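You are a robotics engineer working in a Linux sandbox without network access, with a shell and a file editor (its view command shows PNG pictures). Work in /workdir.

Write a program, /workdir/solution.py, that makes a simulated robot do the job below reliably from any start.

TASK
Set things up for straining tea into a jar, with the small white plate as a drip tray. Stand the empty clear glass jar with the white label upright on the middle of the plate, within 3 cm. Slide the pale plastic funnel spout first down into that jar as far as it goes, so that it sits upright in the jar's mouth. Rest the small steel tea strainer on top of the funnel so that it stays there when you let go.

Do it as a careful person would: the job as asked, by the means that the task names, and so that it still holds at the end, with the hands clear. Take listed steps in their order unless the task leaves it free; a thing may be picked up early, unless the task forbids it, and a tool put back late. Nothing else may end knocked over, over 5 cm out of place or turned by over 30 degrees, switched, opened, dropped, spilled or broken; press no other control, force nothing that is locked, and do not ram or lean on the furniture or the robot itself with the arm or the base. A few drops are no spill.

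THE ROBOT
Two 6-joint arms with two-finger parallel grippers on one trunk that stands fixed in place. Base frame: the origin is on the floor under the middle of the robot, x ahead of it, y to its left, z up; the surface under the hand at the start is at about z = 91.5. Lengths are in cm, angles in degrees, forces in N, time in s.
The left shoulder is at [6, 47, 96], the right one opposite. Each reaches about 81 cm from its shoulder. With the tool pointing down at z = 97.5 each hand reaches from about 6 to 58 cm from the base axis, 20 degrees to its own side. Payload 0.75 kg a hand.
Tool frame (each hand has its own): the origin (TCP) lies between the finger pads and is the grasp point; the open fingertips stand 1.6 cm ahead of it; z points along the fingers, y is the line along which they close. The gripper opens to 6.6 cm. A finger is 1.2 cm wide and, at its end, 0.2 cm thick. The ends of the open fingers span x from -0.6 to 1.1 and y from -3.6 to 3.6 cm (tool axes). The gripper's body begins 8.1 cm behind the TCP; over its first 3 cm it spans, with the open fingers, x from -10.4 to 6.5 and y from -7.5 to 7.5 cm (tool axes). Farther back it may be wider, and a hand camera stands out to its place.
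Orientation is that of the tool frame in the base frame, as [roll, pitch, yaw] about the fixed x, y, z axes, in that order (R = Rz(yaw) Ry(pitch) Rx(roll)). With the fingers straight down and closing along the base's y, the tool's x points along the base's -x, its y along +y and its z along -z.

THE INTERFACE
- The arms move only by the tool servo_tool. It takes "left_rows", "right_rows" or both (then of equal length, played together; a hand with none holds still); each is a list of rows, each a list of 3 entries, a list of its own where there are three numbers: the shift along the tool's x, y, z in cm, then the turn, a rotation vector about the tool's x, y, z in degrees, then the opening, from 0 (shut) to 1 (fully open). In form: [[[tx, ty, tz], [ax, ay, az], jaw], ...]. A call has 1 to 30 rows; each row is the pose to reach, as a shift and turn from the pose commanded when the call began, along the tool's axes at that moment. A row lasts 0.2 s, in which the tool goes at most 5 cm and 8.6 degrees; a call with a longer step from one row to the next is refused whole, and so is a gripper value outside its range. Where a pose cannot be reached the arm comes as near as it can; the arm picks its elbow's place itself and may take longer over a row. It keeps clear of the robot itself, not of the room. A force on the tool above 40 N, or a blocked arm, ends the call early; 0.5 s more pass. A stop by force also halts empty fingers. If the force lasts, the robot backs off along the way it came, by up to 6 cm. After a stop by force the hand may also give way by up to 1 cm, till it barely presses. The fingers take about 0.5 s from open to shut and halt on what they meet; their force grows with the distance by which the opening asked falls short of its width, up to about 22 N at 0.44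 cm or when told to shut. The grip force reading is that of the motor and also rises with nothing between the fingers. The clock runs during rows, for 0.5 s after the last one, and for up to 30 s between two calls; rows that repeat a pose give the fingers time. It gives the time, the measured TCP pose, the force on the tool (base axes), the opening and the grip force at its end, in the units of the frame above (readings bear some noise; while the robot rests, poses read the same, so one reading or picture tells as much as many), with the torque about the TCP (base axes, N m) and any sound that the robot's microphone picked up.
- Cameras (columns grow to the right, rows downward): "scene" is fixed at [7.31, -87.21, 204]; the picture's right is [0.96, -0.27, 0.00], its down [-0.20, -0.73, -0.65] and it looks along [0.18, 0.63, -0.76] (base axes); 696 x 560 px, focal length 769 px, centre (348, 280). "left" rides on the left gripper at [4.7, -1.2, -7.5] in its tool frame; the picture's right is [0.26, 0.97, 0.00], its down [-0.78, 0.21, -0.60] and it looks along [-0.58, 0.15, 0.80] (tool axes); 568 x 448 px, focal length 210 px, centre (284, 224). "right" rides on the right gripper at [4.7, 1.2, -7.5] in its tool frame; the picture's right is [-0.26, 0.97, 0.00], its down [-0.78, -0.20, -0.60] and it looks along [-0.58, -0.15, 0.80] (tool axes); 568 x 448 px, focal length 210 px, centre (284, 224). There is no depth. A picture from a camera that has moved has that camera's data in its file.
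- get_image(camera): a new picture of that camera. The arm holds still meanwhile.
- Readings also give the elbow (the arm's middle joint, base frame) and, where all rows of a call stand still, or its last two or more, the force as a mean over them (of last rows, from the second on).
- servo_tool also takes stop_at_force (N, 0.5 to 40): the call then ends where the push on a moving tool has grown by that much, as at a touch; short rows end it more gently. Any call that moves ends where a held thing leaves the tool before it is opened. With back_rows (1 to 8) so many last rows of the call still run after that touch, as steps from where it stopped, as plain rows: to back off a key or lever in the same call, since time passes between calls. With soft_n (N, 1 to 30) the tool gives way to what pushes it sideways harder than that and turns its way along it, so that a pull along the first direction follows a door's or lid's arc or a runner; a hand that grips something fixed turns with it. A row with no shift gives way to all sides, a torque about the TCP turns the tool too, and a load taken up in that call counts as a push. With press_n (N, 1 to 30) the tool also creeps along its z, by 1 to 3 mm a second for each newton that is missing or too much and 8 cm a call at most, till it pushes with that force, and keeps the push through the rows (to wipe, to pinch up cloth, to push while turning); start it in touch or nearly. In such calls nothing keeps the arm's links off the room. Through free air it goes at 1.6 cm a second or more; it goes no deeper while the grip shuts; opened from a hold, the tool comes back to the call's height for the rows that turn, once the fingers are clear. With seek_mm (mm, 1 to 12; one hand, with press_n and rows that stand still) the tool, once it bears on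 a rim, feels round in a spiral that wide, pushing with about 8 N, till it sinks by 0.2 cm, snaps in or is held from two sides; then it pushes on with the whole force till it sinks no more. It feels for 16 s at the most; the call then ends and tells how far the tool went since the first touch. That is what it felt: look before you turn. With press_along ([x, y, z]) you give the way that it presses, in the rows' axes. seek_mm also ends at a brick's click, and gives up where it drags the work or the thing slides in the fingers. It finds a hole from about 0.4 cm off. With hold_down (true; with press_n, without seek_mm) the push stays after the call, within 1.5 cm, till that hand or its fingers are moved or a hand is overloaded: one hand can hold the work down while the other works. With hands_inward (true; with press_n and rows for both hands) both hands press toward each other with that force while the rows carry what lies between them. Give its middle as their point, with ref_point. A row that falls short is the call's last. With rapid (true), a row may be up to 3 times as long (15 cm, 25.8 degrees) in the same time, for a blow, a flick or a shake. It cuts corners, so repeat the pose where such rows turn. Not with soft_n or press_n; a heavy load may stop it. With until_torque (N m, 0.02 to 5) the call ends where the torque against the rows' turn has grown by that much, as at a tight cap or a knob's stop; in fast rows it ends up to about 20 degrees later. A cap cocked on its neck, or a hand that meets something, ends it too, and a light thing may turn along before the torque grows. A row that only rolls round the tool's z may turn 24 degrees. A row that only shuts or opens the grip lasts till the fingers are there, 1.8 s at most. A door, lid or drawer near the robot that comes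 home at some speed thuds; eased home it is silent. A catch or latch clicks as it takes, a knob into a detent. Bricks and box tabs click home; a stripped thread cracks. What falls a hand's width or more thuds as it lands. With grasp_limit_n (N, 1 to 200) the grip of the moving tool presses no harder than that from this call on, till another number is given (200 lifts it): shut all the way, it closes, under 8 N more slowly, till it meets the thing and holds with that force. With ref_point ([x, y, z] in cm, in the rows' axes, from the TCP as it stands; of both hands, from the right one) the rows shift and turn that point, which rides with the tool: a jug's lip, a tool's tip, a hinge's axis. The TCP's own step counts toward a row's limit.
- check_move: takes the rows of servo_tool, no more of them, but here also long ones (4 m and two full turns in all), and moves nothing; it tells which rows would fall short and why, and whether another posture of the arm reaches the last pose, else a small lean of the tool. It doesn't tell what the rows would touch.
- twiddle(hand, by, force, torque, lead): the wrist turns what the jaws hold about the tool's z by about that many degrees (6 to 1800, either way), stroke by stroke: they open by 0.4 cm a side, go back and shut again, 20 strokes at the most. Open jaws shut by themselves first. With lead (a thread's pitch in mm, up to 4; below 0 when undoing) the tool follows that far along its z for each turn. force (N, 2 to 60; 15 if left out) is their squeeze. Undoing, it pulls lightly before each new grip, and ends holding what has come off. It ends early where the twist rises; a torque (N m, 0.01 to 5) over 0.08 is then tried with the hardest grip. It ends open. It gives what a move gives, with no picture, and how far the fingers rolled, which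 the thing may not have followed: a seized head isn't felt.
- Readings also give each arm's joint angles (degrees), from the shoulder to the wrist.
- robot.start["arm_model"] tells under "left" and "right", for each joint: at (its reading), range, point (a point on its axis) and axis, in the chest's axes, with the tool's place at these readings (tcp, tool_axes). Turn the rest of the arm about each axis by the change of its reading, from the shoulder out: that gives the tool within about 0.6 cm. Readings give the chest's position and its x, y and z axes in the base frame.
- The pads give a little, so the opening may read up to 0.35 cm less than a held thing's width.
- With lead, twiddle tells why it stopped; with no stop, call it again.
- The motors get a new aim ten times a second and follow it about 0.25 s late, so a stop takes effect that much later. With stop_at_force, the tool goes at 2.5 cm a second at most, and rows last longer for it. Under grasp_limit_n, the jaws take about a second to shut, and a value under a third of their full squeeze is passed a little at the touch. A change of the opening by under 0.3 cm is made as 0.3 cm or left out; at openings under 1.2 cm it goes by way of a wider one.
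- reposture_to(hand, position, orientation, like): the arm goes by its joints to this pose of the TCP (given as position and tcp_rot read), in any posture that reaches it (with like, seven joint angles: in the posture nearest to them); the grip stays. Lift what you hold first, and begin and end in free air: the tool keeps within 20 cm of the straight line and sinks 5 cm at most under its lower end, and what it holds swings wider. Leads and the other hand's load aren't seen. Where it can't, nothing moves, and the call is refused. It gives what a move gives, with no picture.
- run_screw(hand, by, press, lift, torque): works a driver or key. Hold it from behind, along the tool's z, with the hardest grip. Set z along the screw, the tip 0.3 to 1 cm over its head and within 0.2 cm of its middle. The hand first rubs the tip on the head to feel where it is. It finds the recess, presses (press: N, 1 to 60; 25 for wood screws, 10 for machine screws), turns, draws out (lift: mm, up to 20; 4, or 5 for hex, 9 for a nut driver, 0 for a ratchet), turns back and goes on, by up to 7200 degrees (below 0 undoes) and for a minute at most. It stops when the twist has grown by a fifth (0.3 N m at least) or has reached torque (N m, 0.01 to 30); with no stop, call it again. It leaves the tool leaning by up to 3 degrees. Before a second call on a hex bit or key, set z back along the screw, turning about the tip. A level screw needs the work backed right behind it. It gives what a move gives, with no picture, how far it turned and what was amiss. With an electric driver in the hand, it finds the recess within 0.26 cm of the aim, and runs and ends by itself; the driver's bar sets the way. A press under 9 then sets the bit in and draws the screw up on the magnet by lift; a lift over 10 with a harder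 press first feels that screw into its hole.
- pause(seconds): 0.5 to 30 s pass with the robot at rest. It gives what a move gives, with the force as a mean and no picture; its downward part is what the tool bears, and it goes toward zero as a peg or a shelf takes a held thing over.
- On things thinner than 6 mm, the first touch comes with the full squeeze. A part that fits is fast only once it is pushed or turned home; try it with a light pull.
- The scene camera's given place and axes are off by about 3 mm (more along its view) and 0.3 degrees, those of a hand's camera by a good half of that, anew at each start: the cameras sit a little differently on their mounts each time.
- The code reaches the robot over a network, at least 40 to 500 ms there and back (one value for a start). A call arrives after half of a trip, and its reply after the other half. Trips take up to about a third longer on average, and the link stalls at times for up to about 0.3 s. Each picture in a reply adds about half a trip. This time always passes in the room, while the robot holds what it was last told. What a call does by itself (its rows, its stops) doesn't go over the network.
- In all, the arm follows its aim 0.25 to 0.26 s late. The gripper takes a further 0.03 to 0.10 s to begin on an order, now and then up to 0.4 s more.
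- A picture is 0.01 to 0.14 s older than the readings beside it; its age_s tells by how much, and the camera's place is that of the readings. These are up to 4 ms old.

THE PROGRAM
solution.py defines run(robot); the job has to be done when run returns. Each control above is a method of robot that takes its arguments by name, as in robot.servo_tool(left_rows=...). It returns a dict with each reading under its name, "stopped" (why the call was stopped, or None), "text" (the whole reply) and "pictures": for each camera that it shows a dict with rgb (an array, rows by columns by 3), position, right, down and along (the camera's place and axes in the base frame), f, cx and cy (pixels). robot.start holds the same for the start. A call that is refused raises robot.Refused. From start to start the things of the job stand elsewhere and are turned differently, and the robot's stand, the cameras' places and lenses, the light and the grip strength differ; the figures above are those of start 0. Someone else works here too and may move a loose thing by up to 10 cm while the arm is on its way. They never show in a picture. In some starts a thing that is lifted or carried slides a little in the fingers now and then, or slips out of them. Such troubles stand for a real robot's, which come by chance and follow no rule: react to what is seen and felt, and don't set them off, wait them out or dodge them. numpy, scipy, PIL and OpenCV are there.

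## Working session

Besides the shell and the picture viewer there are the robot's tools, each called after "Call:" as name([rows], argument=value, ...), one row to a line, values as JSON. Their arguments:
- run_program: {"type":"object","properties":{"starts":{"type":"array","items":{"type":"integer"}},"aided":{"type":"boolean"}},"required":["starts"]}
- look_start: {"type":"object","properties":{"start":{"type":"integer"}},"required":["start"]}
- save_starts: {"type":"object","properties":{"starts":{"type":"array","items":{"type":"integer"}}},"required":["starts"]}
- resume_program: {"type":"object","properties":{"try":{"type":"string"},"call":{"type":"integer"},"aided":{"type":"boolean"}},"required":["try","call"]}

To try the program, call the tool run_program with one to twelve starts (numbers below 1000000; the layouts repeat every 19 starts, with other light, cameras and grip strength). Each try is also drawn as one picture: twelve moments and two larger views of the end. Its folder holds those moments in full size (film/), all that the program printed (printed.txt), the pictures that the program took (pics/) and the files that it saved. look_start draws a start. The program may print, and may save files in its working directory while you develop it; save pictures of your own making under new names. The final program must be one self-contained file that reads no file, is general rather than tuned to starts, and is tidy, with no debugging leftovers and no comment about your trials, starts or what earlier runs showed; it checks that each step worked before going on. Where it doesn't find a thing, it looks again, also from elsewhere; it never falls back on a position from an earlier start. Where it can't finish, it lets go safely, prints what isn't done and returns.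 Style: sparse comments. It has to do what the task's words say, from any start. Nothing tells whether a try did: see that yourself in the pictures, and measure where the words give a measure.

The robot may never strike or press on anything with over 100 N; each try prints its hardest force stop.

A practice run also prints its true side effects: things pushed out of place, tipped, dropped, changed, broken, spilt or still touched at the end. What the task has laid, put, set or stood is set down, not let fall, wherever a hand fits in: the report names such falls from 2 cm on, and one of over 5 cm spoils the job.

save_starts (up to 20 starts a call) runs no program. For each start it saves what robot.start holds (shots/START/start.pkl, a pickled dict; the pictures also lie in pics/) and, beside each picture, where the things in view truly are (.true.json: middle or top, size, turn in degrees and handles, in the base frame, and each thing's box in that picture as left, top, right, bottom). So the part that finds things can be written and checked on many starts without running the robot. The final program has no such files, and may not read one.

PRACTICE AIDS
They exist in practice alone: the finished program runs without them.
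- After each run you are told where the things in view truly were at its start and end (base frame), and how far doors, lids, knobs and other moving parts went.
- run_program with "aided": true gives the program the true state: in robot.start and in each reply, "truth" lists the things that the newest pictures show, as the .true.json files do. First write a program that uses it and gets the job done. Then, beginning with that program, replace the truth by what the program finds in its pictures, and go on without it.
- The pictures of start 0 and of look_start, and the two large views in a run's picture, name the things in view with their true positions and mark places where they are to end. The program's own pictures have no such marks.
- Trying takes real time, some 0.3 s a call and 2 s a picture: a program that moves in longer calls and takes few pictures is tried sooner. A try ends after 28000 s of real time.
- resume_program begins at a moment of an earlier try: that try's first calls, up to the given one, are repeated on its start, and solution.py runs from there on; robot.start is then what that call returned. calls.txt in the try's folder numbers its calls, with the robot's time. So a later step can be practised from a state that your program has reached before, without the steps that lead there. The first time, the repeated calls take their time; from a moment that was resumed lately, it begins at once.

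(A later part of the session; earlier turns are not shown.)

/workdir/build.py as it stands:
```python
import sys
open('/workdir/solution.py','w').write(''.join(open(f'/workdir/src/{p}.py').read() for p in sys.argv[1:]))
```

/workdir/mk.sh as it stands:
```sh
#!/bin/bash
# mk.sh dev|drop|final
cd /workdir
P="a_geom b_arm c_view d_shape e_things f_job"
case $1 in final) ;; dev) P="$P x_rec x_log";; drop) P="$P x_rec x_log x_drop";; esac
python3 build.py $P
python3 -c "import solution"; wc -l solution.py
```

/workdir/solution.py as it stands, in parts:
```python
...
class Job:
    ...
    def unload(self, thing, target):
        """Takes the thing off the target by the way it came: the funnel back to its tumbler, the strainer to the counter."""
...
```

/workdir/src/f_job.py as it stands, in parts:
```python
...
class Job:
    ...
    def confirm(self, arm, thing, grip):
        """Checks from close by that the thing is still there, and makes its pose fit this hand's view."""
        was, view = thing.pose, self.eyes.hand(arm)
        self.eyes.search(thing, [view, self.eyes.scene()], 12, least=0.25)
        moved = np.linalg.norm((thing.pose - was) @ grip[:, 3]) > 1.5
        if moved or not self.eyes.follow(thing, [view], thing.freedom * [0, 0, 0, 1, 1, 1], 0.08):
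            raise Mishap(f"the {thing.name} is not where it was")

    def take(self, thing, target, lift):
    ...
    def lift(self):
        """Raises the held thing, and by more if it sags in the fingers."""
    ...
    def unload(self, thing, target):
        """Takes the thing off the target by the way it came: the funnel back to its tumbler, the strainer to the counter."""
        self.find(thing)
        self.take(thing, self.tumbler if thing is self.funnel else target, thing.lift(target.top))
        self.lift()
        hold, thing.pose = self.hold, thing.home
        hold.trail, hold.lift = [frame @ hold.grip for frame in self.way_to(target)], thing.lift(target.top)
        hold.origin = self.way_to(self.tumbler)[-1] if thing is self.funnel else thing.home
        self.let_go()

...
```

View /workdir/pics/m.png

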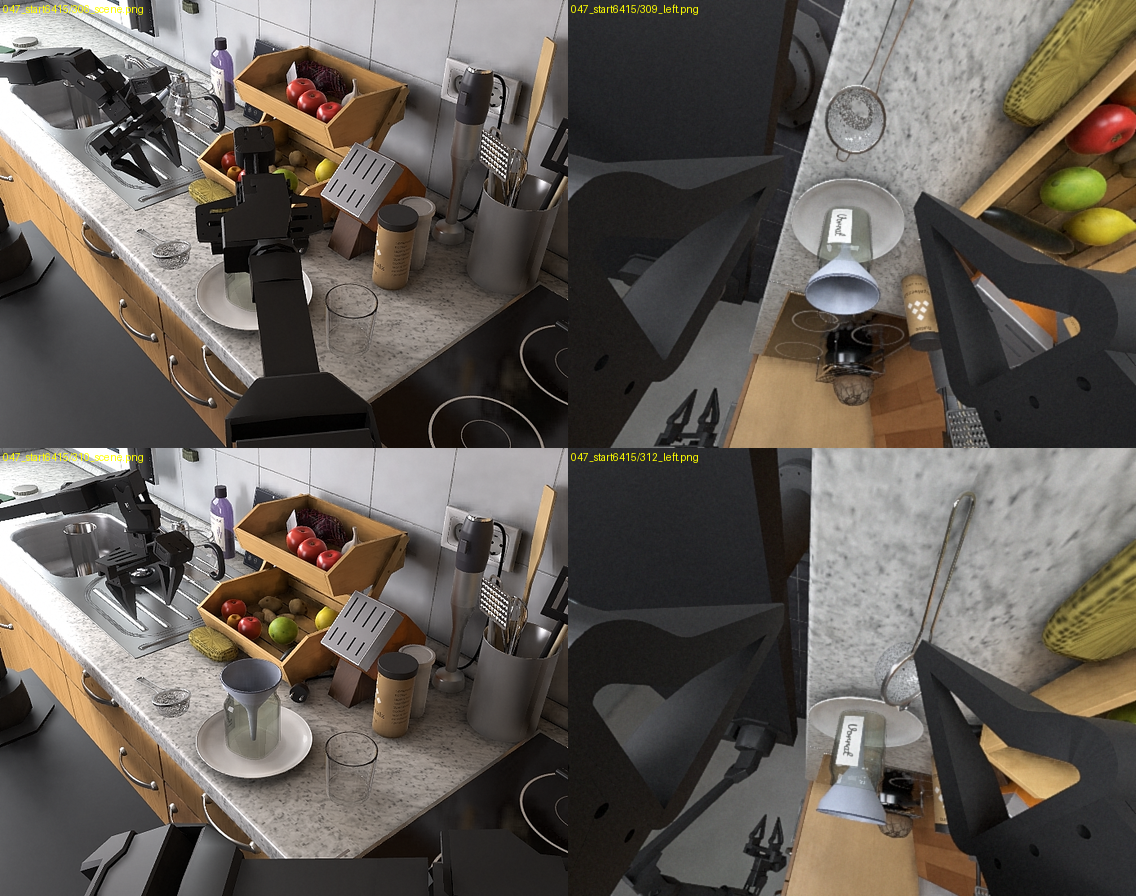

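```bash
cd /workdir; python3 - <<'E'
p='src/f_job.py'; s=open(p).read()
def rep(a,b):
    global s
    assert s.count(a)==1,a
    s=s.replace(a,b)
rep('''[0, 0, 0, 1, 1, 1], 0.08):
''','''[0, 0, 0, 1, 1, 1], 0.08):
            thing.lost = True
''')
rep("self.take(thing, self.tumbler if thing is self.funnel else target, thing.lift(target.top))","self.take(thing, self.tumbler if thing is self.funnel else target, 6)")
open(p,'w').write(s)
E
./mk.sh drop; sed -n '445,453p;469,477p' runs/047_start6415/log.txt | cut -c1-190; cat t_search.py | head -30
```

```text
1365 solution.py
PLAN strainer left [-7.96  0.   -1.15] z [-0.09 -0.63 -0.77] -5.8 0s
go 381 left t825.0 n1 [38.82 32.66 99.22] err [-0.08  0.07 -0.13] slack 8.9 F [-13.  -1.  -3.] o 6.59  
  pic 382 left 43 [ 1.84  1.53 -3.2  -1.02 -0.66 -0.41]
  search True [0.42, 0.37, 0.37, 0.34, 0.34, 0.33] [0.34 0.08] strainer [36.49 19.13 91.48] yaw -103 up [ 2. -0.] ask 165 | d [-0.6  -0.02  0.26] yaw -104.0 tilt 166 2s
  follow True 0.19 [0.19] strainer [36.51 19.3  91.53] yaw -103 up [ 2. -0.] ask 165 | d [-0.58  0.15  0.32] yaw -104.0 tilt 166
go 384 left t829.0 n1 [38.68 29.69 95.9 ] err [-0.12 -0.02 -0.01] slack 8.5 F [2. 2. 6.] o 4.61  
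  pic 385 left 11 [ 1.84  1.53 -3.2  -1.02 -0.66 -0.41]
  search True [0.39, 0.38, 0.32, 0.31, 0.29, 0.29] [ 0.42 -0.03] strainer [35.17 16.1  94.18] yaw 60 up [  2. -11.] ask 9 | d [ -5.41 -11.98   2.03] yaw -104.0 tilt 166 2s
!! MISHAP in confirm the strainer is not where it was
PLAN strainer left [-7.96  0.   -1.15] z [-0.25 -0.62 -0.75] -6.1 0s
go 400 left t870.2 n1 [40.89 32.7  98.95] err [0.28 0.2  0.02] slack 9.3 F [-15.  -2.  -2.] o 6.59  
  pic 401 left 30 [ 1.94  1.41 -2.87 -0.98 -0.47 -0.22]
  search False [0.43, 0.42, 0.36, 0.35, 0.34, 0.34] [ 0.48 -0.05] strainer [36.38 19.2  91.25] yaw -104 up [-7.  0.] ask 163 | d [-0.66  0.04 -0.08] yaw -104.0 tilt 166 3s
  follow True 0.17 [0.17] strainer [36.34 18.81 91.04] yaw -104 up [-7.  0.] ask 163 | d [-0.7  -0.35 -0.29] yaw -104.0 tilt 166
go 404 left t876.8 n1 [39.45 29.13 95.19] err [ 0.06 -0.    0.05] slack 10.0 F [-14.   2.  -2.] o 4.61  
  pic 405 left 8 [ 1.94  1.41 -2.87 -0.98 -0.47 -0.22]
  search True [0.38, 0.34, 0.33, 0.3, 0.28, 0.22] [0.32 0.07] strainer [43.21 14.58 94.27] yaw 65 up [ 8. 10.] ask 153 | d [  2.99 -13.65   2.01] yaw -104.0 tilt 166 3s
!! MISHAP in confirm the strainer is not where it was
import sys
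from dev import *
g=lib('a_geom','b_arm','c_view','d_shape','e_things','f_job'); globals().update(g)
def load(run,calls):
    L=pickle.load(open(run+'/log.pkl','rb')); idx=[i for i,(n,k,r) in enumerate(L) if n!='start' and r['pictures']]
    P=[p for p in pics(run) if p[0]!='000']; m=dict(zip(idx,P))
    ref=grain(View(P[0][2]))[0]; out=[]
    for c in calls:
        n,cam,p,l,t=m[c]
        v=View(p,None if cam=='scene' else np.array(l[cam+'_position']))
        if cam!='scene':
            v.hide_fingers(cam,l[cam+'_opening']); v.agree=locate_camera(v,ref,np.array([3,3,3,.6,.6,.6]))
        v.truth=t; out.append(v)
    return out
if __name__=='__main__':
    run,name,x,y=sys.argv[1:5]; V=load(run,map(int,sys.argv[5:]))
    th={'jar':Jar,'funnel':Funnel,'strainer':Strainer}[name]()
    for k,(rest,headings) in enumerate(th.rests):
        for f,s in peaks(th.shape,V,scatter(rest,headings,np.array([float(x),float(y)]),float(os.environ.get("REACH",16))),(7,7,10,.5,.5,.5)):
            print(k,f[:3,3],f[:3,2],round(bearing(f[:3,0])),'low %.1f'%(apply(f,th.shape.rings[:,:3])[:,2].min()-91),'%.2f'%s)
```

```bash
cd /workdir; sed -i 's/self.eyes.search(thing, \[view, self.eyes.scene()\], 12, least=0.25)/self.eyes.search(thing, [view, self.eyes.scene()], 12, least=0.5 if thing.upset else 0.25)/' src/f_job.py; grep -n "least=0.5 if" src/f_job.py; ./mk.sh drop
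```

```text
251:        self.eyes.search(thing, [view, self.eyes.scene()], 12, least=0.5 if thing.upset else 0.25)
1365 solution.py
```

Call:
run_program(starts=[5211,10,42,115,119,124], aided=true)

```text
start 5211: the program ran to its end; ended at 498 s after 218 calls; force stops 0; side effects: none; picture: runs/048_start5211/film.png
truly, at the start (base frame, cm): glass jar middle [47.8, 24.0, 96.7], turned 102.0 degrees; side plate middle [38.9, 4.6, 92.0], turned 6.0 degrees; funnel middle [46.0, -13.0, 99.0], turned -90.0 degrees; glass jar top [47.8, 24.0, 91.4], turned 102.0 degrees; tea strainer middle [36.1, 31.7, 93.4], turned -103.0 degrees; front right ring knob middle [31.4, -47.4, 81.2], turned to 0.0 degrees (shut 0.0, open 180.0); front left ring knob middle [31.4, -40.2, 81.2], turned to 0.0 degrees (shut 0.0, open 180.0); rear left ring knob middle [31.4, -54.6, 81.2], turned to 0.0 degrees (shut 0.0, open 180.0); rear right ring knob middle [31.4, -61.8, 81.2], turned to 0.0 degrees (shut 0.0, open 180.0); scouring sponge middle [53.0, 36.0, 92.4]; blender plug middle [56.2, 10.7, 92.7], turned -58.0 degrees; oven heat knob middle [31.4, -69.0, 81.2], turned to 0.0 degrees (shut 0.0, open 220.0); tomato middle [60.4, 32.4, 95.4], turned 110.0 degrees; apricot middle [59.3, 36.6, 94.9], turned -90.0 degrees; cooling rack middle [67.8, -59.7, 95.7], turned -90.0 degrees; tumbler middle [46.0, -13.0, 95.6], turned -90.0 degrees
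truly, at the end (base frame, cm): glass jar middle [38.6, 4.4, 97.3], turned 73.0 degrees; side plate middle [38.9, 4.6, 92.0], turned 6.0 degrees; funnel middle [38.4, 4.8, 99.6], turned -82.0 degrees; glass jar top [38.6, 4.4, 92.0], turned 73.0 degrees; tea strainer middle [36.4, 8.2, 106.9], turned -60.0 degrees; rear right ring knob middle [31.4, -61.8, 81.2], turned to 0.0 degrees (shut 0.0, open 180.0); rear left ring knob middle [31.4, -54.6, 81.2], turned to 0.0 degrees (shut 0.0, open 180.0); oven heat knob middle [31.4, -69.0, 81.2], turned to 0.0 degrees (shut 0.0, open 220.0); front right ring knob middle [31.4, -47.4, 81.2], turned to 0.0 degrees (shut 0.0, open 180.0); oven lamp knob middle [31.4, -76.2, 81.2], turned to 0.0 degrees (shut 0.0, open 60.0); front left ring knob middle [31.4, -40.2, 81.2], turned to 0.0 degrees (shut 0.0, open 180.0)
truly, parts that move: front right ring knob turns from 0 (shut) to 180 (open) degrees: 0 at the start, 0 to 0 on the way, 0 at the end; front left ring knob turns from 0 (shut) to 180 (open) degrees: 0 at the start, 0 to 0 on the way, 0 at the end; rear left ring knob turns from 0 (shut) to 180 (open) degrees: 0 at the start, 0 to 0 on the way, 0 at the end; rear right ring knob turns from 0 (shut) to 180 (open) degrees: 0 at the start, 0 to 0 on the way, 0 at the end; oven heat knob turns from 0 (shut) to 220 (open) degrees: 0 at the start, 0 to 0 on the way, 0 at the end; oven lamp knob turns from 0 (shut) to 60 (open) degrees: 0 at the start, 0 to 0 on the way, 0 at the end; utensil drawer slides from 0 (shut) to 370 (open) mm: 0 at the start, 0 to 0 on the way, 0 at the end; blender button slides from 0 (shut) to 2 (open) mm: -0 at the start, -0 to -0 on the way, -0 at the end
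tilts [0, 0, 5, 19]

start 10: the program ran to its end; ended at 340 s after 134 calls; force stops 0; side effects: none; picture: runs/048_start10/film.png
truly, at the start (base frame, cm): glass jar middle [48.2, 8.0, 96.7], turned -99.0 degrees; side plate middle [41.0, -10.0, 92.0], turned -90.0 degrees; funnel middle [46.0, -28.0, 99.0], turned -90.0 degrees; glass jar top [48.2, 8.0, 91.4], turned -99.0 degrees; tea strainer middle [33.3, 15.5, 93.4], turned -83.0 degrees; tumbler middle [46.0, -28.0, 95.6], turned -90.0 degrees; salt lid middle [62.8, -21.2, 104.8], turned -142.0 degrees; teapot lid middle [57.8, 61.6, 92.5], turned -80.0 degrees; blender plug middle [56.2, -4.3, 92.7], turned -58.0 degrees; salt canister middle [62.8, -21.2, 98.1], turned -142.0 degrees; scouring sponge middle [53.0, 21.0, 92.4]; tomato middle [62.0, 25.7, 95.5], turned 160.0 degrees
truly, at the end (base frame, cm): glass jar middle [40.8, -10.2, 97.3], turned -62.0 degrees; side plate middle [41.0, -10.0, 92.0], turned -90.0 degrees; funnel middle [40.6, -10.1, 99.6], turned -58.0 degrees; glass jar top [40.8, -10.2, 92.0], turned -62.0 degrees; tea strainer middle [40.0, -6.1, 106.7], turned -79.0 degrees; front right ring knob middle [31.4, -62.4, 81.2], turned to 0.0 degrees (shut 0.0, open 180.0); front left ring knob middle [31.4, -55.2, 81.2], turned to 0.0 degrees (shut 0.0, open 180.0); rear left ring knob middle [31.4, -69.6, 81.2], turned to 0.0 degrees (shut 0.0, open 180.0); rear right ring knob middle [31.4, -76.8, 81.2], turned to 0.0 degrees (shut 0.0, open 180.0); oven heat knob middle [31.4, -84.0, 81.2], turned to 0.0 degrees (shut 0.0, open 220.0); teapot lid middle [57.8, 61.6, 92.5], turned -80.0 degrees; oven lamp knob middle [31.4, -91.2, 81.2],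 turned to 0.0 degrees (shut 0.0, open 60.0)
truly, parts that move: front right ring knob turns from 0 (shut) to 180 (open) degrees: 0 at the start, 0 to 0 on the way, 0 at the end; front left ring knob turns from 0 (shut) to 180 (open) degrees: 0 at the start, 0 to 0 on the way, 0 at the end; rear left ring knob turns from 0 (shut) to 180 (open) degrees: 0 at the start, 0 to 0 on the way, 0 at the end; rear right ring knob turns from 0 (shut) to 180 (open) degrees: 0 at the start, 0 to 0 on the way, 0 at the end; oven heat knob turns from 0 (shut) to 220 (open) degrees: 0 at the start, 0 to 0 on the way, 0 at the end; oven lamp knob turns from 0 (shut) to 60 (open) degrees: 0 at the start, 0 to 0 on the way, 0 at the end; utensil drawer slides from 0 (shut) to 370 (open) mm: 0 at the start, 0 to 0 on the way, 0 at the end; blender button slides from 0 (shut) to 2 (open) mm: -0 at the start, -0 to -0 on the way, -0 at the end
tilts [0, 0, 3, 16]

start 42: the program ran to its end; ended at 282 s after 125 calls; force stops 0; side effects: none; picture: runs/048_start42/film.png
truly, at the start (base frame, cm): glass jar middle [41.7, 23.8, 96.7], turned 91.0 degrees; side plate middle [32.9, 4.9, 92.0], turned -178.0 degrees; funnel middle [41.0, -13.0, 99.0], turned -90.0 degrees; glass jar top [41.7, 23.8, 91.4], turned 91.0 degrees; tea strainer middle [29.5, 26.4, 93.4], turned 72.0 degrees; blender plug middle [51.2, 10.7, 92.7], turned -58.0 degrees; scouring sponge middle [48.0, 36.0, 92.4]; tomato middle [65.7, 19.0, 112.0], turned 61.0 degrees; tomato middle [55.4, 32.4, 95.4], turned 110.0 degrees; tomato middle [66.0, 25.2, 112.2], turned 9.0 degrees; cooling rack middle [62.8, -59.7, 95.7], turned -90.0 degrees; lime middle [59.6, 26.2, 96.0], turned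 -89.0 degrees; apricot middle [54.3, 36.6, 94.9], turned -90.0 degrees; rye loaf middle [65.0, -59.6, 103.0]; salt lid middle [57.8, -6.2, 104.8], turned -142.0 degrees; enamel pan middle [63.1, -51.7, 94.9], turned 88.0 degrees
truly, at the end (base frame, cm): glass jar middle [32.6, 4.9, 97.3], turned 92.0 degrees; side plate middle [32.9, 4.9, 92.0], turned -178.0 degrees; funnel middle [32.6, 5.2, 99.6], turned -83.0 degrees; glass jar top [32.6, 4.9, 92.0], turned 92.0 degrees; tea strainer middle [28.5, 5.7, 106.5], turned -9.0 degrees; rear right ring knob middle [26.4, -61.8, 81.2], turned to 0.0 degrees (shut 0.0, open 180.0); rear left ring knob middle [26.4, -54.6, 81.2], turned to 0.0 degrees (shut 0.0, open 180.0); oven heat knob middle [26.4, -69.0, 81.2], turned to 0.0 degrees (shut 0.0, open 220.0); front right ring knob middle [26.4, -47.4, 81.2], turned to 0.0 degrees (shut 0.0, open 180.0); oven lamp knob middle [26.4, -76.2, 81.2], turned to 0.0 degrees (shut 0.0, open 60.0); front left ring knob middle [26.4, -40.2, 81.2], turned to 0.0 degrees (shut 0.0, open 180.0); teapot lid middle [52.8, 76.6, 92.5], turned -80.0 degrees; scouring sponge middle [48.0, 36.0, 92.4]; cutlery drawer middle [46.1, 50.2, 77.5], slid to 0.0 (shut 0.0, open 37.0)
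truly, parts that move: cutlery drawer slides from 0 (shut) to 370 (open) mm: 0 at the start, 0 to 0 on the way, 0 at the end; front left ring knob turns from 0 (shut) to 180 (open) degrees: 0 at the start, 0 to 0 on the way, 0 at the end; front right ring knob turns from 0 (shut) to 180 (open) degrees: 0 at the start, 0 to 0 on the way, 0 at the end; rear left ring knob turns from 0 (shut) to 180 (open) degrees: 0 at the start, 0 to 0 on the way, 0 at the end; utensil drawer slides from 0 (shut) to 370 (open) mm: 0 at the start, 0 to 0 on the way, 0 at the end; blender button slides from 0 (shut) to 2 (open) mm: -0 at the start, -0 to -0 on the way, -0 at the end; rear right ring knob turns from 0 (shut) to 180 (open) degrees: 0 at the start, 0 to 0 on the way, 0 at the end; oven heat knob turns from 0 (shut) to 220 (open) degrees: 0 at the start, 0 to 0 on the way, 0 at the end
tilts [0, 0, 3, 14]

start 115: the program ran to its end; ended at 270 s after 126 calls; force stops 0; side effects: none; picture: runs/048_start115/film.png
truly, at the start (base frame, cm): glass jar middle [47.8, 22.6, 96.7], turned 62.0 degrees; side plate middle [41.0, 5.0, 92.0], turned -90.0 degrees; funnel middle [46.0, -13.0, 99.0], turned -90.0 degrees; glass jar top [47.8, 22.6, 91.4], turned 62.0 degrees; tea strainer middle [35.0, 31.3, 93.4], turned -83.0 degrees; front right ring knob middle [31.4, -47.4, 81.2], turned to 0.0 degrees (shut 0.0, open 180.0); front left ring knob middle [31.4, -40.2, 81.2], turned to 0.0 degrees (shut 0.0, open 180.0); rear left ring knob middle [31.4, -54.6, 81.2], turned to 0.0 degrees (shut 0.0, open 180.0); rear right ring knob middle [31.4, -61.8, 81.2], turned to 0.0 degrees (shut 0.0, open 180.0); blender plug middle [56.2, 10.7, 92.7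], turned -58.0 degrees; scouring sponge middle [53.0, 36.0, 92.4]; tomato middle [60.4, 32.4, 95.4], turned 110.0 degrees; oven heat knob middle [31.4, -69.0, 81.2], turned to 0.0 degrees (shut 0.0, open 220.0); apricot middle [59.3, 36.6, 94.9], turned -90.0 degrees; tomato middle [70.7, 19.0, 112.0], turned 61.0 degrees; tomato middle [71.0, 25.2, 112.2], turned 9.0 degrees
truly, at the end (base frame, cm): glass jar middle [41.0, 5.1, 97.3], turned 59.0 degrees; side plate middle [41.0, 5.0, 92.0], turned -90.0 degrees; funnel middle [41.2, 5.1, 99.6], turned -94.0 degrees; glass jar top [41.0, 5.1, 92.0], turned 59.0 degrees; tea strainer middle [38.4, 8.4, 106.4], turned -50.0 degrees; rear right ring knob middle [31.4, -61.8, 81.2], turned to 0.0 degrees (shut 0.0, open 180.0); rear left ring knob middle [31.4, -54.6, 81.2], turned to 0.0 degrees (shut 0.0, open 180.0); oven heat knob middle [31.4, -69.0, 81.2], turned to 0.0 degrees (shut 0.0, open 220.0); front right ring knob middle [31.4, -47.4, 81.2], turned to 0.0 degrees (shut 0.0, open 180.0); oven lamp knob middle [31.4, -76.2, 81.2], turned to 0.0 degrees (shut 0.0, open 60.0); front left ring knob middle [31.4, -40.2, 81.2], turned to 0.0 degrees (shut 0.0, open 180.0)
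truly, parts that move: front right ring knob turns from 0 (shut) to 180 (open) degrees: 0 at the start, 0 to 0 on the way, 0 at the end; front left ring knob turns from 0 (shut) to 180 (open) degrees: 0 at the start, 0 to 0 on the way, 0 at the end; rear left ring knob turns from 0 (shut) to 180 (open) degrees: 0 at the start, 0 to 0 on the way, 0 at the end; rear right ring knob turns from 0 (shut) to 180 (open) degrees: 0 at the start, 0 to 0 on the way, 0 at the end; oven heat knob turns from 0 (shut) to 220 (open) degrees: 0 at the start, 0 to 0 on the way, 0 at the end; oven lamp knob turns from 0 (shut) to 60 (open) degrees: 0 at the start, 0 to 0 on the way, 0 at the end; utensil drawer slides from 0 (shut) to 370 (open) mm: 0 at the start, 0 to 0 on the way, 0 at the end; blender button slides from 0 (shut) to 2 (open) mm: -0 at the start, -0 to -0 on the way, -0 at the end
tilts [0, 0, 3, 11]

start 119: the program ran to its end; ended at 303 s after 124 calls; force stops 0; side effects: none; picture: runs/048_start119/film.png
truly, at the start (base frame, cm): glass jar middle [47.8, 24.0, 96.7], turned 102.0 degrees; side plate middle [38.9, 4.6, 92.0], turned 6.0 degrees; funnel middle [46.0, -13.0, 99.0], turned -90.0 degrees; glass jar top [47.8, 24.0, 91.4], turned 102.0 degrees; tea strainer middle [36.1, 31.7, 93.4], turned -103.0 degrees; front right ring knob middle [31.4, -47.4, 81.2], turned to 0.0 degrees (shut 0.0, open 180.0); front left ring knob middle [31.4, -40.2, 81.2], turned to 0.0 degrees (shut 0.0, open 180.0); rear left ring knob middle [31.4, -54.6, 81.2], turned to 0.0 degrees (shut 0.0, open 180.0); rear right ring knob middle [31.4, -61.8, 81.2], turned to 0.0 degrees (shut 0.0, open 180.0); scouring sponge middle [53.0, 36.0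, 92.4]; blender plug middle [56.2, 10.7, 92.7], turned -58.0 degrees; tomato middle [60.4, 32.4, 95.4], turned 110.0 degrees; oven heat knob middle [31.4, -69.0, 81.2], turned to 0.0 degrees (shut 0.0, open 220.0); apricot middle [59.3, 36.6, 94.9], turned -90.0 degrees; tomato middle [70.7, 19.0, 112.0], turned 61.0 degrees; lime middle [64.6, 26.2, 96.0], turned -89.0 degrees
truly, at the end (base frame, cm): glass jar middle [38.8, 4.9, 97.3], turned 118.0 degrees; side plate middle [38.9, 4.6, 92.0], turned 6.0 degrees; funnel middle [38.7, 5.2, 99.6], turned -87.0 degrees; glass jar top [38.8, 4.9, 92.0], turned 118.0 degrees; tea strainer middle [37.3, 8.8, 106.8], turned -69.0 degrees; rear right ring knob middle [31.4, -61.8, 81.2], turned to 0.0 degrees (shut 0.0, open 180.0); rear left ring knob middle [31.4, -54.6, 81.2], turned to 0.0 degrees (shut 0.0, open 180.0); oven heat knob middle [31.4, -69.0, 81.2], turned to 0.0 degrees (shut 0.0, open 220.0); front right ring knob middle [31.4, -47.4, 81.2], turned to 0.0 degrees (shut 0.0, open 180.0); oven lamp knob middle [31.4, -76.2, 81.2], turned to 0.0 degrees (shut 0.0, open 60.0); front left ring knob middle [31.4, -40.2, 81.2], turned to 0.0 degrees (shut 0.0, open 180.0)
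truly, parts that move: front right ring knob turns from 0 (shut) to 180 (open) degrees: 0 at the start, 0 to 0 on the way, 0 at the end; front left ring knob turns from 0 (shut) to 180 (open) degrees: 0 at the start, 0 to 0 on the way, 0 at the end; rear left ring knob turns from 0 (shut) to 180 (open) degrees: 0 at the start, 0 to 0 on the way, 0 at the end; rear right ring knob turns from 0 (shut) to 180 (open) degrees: 0 at the start, 0 to 0 on the way, 0 at the end; oven heat knob turns from 0 (shut) to 220 (open) degrees: 0 at the start, 0 to 0 on the way, 0 at the end; oven lamp knob turns from 0 (shut) to 60 (open) degrees: 0 at the start, 0 to 0 on the way, 0 at the end; utensil drawer slides from 0 (shut) to 370 (open) mm: 0 at the start, 0 to 0 on the way, 0 at the end; blender button slides from 0 (shut) to 2 (open) mm: -0 at the start, -0 to -0 on the way, -0 at the end
tilts [0, 0, 3, 17]

start 124: the program ran to its end; ended at 384 s after 161 calls; force stops 0; side effects: none; picture: runs/048_start124/film.png
truly, at the start (base frame, cm): glass jar middle [48.2, 8.0, 96.7], turned -99.0 degrees; side plate middle [41.0, -10.0, 92.0], turned -90.0 degrees; funnel middle [46.0, -28.0, 99.0], turned -90.0 degrees; glass jar top [48.2, 8.0, 91.4], turned -99.0 degrees; tea strainer middle [33.3, 15.5, 93.4], turned -83.0 degrees; tumbler middle [46.0, -28.0, 95.6], turned -90.0 degrees; salt lid middle [62.8, -21.2, 104.8], turned -142.0 degrees; teapot lid middle [57.8, 61.6, 92.5], turned -80.0 degrees; blender plug middle [56.2, -4.3, 92.7], turned -58.0 degrees; scouring sponge middle [53.0, 21.0, 92.4]; salt canister middle [62.8, -21.2, 98.1], turned -142.0 degrees
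truly, at the end (base frame, cm): glass jar middle [40.9, -10.2, 97.3], turned -64.0 degrees; side plate middle [41.0, -10.0, 92.0], turned -90.0 degrees; funnel middle [40.7, -10.2, 99.6], turned -86.0 degrees; glass jar top [40.9, -10.2, 92.0], turned -64.0 degrees; tea strainer middle [39.5, -6.3, 106.5], turned -70.0 degrees; front right ring knob middle [31.4, -62.4, 81.2], turned to 0.0 degrees (shut 0.0, open 180.0); front left ring knob middle [31.4, -55.2, 81.2], turned to 0.0 degrees (shut 0.0, open 180.0); rear left ring knob middle [31.4, -69.6, 81.2], turned to 0.0 degrees (shut 0.0, open 180.0); rear right ring knob middle [31.4, -76.8, 81.2], turned to 0.0 degrees (shut 0.0, open 180.0); oven heat knob middle [31.4, -84.0, 81.2], turned to 0.0 degrees (shut 0.0, open 220.0); oven lamp knob middle [31.4, -91.2, 81.2], turned to 0.0 degrees (shut 0.0, open 60.0)
truly, parts that move: front right ring knob turns from 0 (shut) to 180 (open) degrees: 0 at the start, 0 to 0 on the way, 0 at the end; front left ring knob turns from 0 (shut) to 180 (open) degrees: 0 at the start, 0 to 0 on the way, 0 at the end; rear left ring knob turns from 0 (shut) to 180 (open) degrees: 0 at the start, 0 to 0 on the way, 0 at the end; rear right ring knob turns from 0 (shut) to 180 (open) degrees: 0 at the start, 0 to 0 on the way, 0 at the end; oven heat knob turns from 0 (shut) to 220 (open) degrees: 0 at the start, 0 to 0 on the way, 0 at the end; oven lamp knob turns from 0 (shut) to 60 (open) degrees: 0 at the start, 0 to 0 on the way, 0 at the end; utensil drawer slides from 0 (shut) to 370 (open) mm: 0 at the start, 0 to 0 on the way, 0 at the end; blender button slides from 0 (shut) to 2 (open) mm: -0 at the start, -0 to -0 on the way, -0 at the end
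Trying again: the jar is not where it was.
Trying again: the jar is not where it was.
tilts [0, 0, 1, 13]
```

```bash
cd /workdir; ./mk.sh final; cp solution.py final_v5.py; rm -rf src_v8; cp -r src src_v8; python3 -m pyflakes solution.py 2>&1 | head; awk 'length>135{print FILENAME": "FNR": "length}' solution.py; grep -nE "open\(|pickle|truth|start ?[0-9]|TODO|debug" solution.py; grep -n "#" solution.py
```

```text
1240 solution.py
python3.13: No module named pyflakes
solution.py: 227: 140
solution.py: 824: 138
solution.py: 831: 136
237:# Outlines of the fingers in the left hand's picture, shut and open, for a focal length of 210 px.
```

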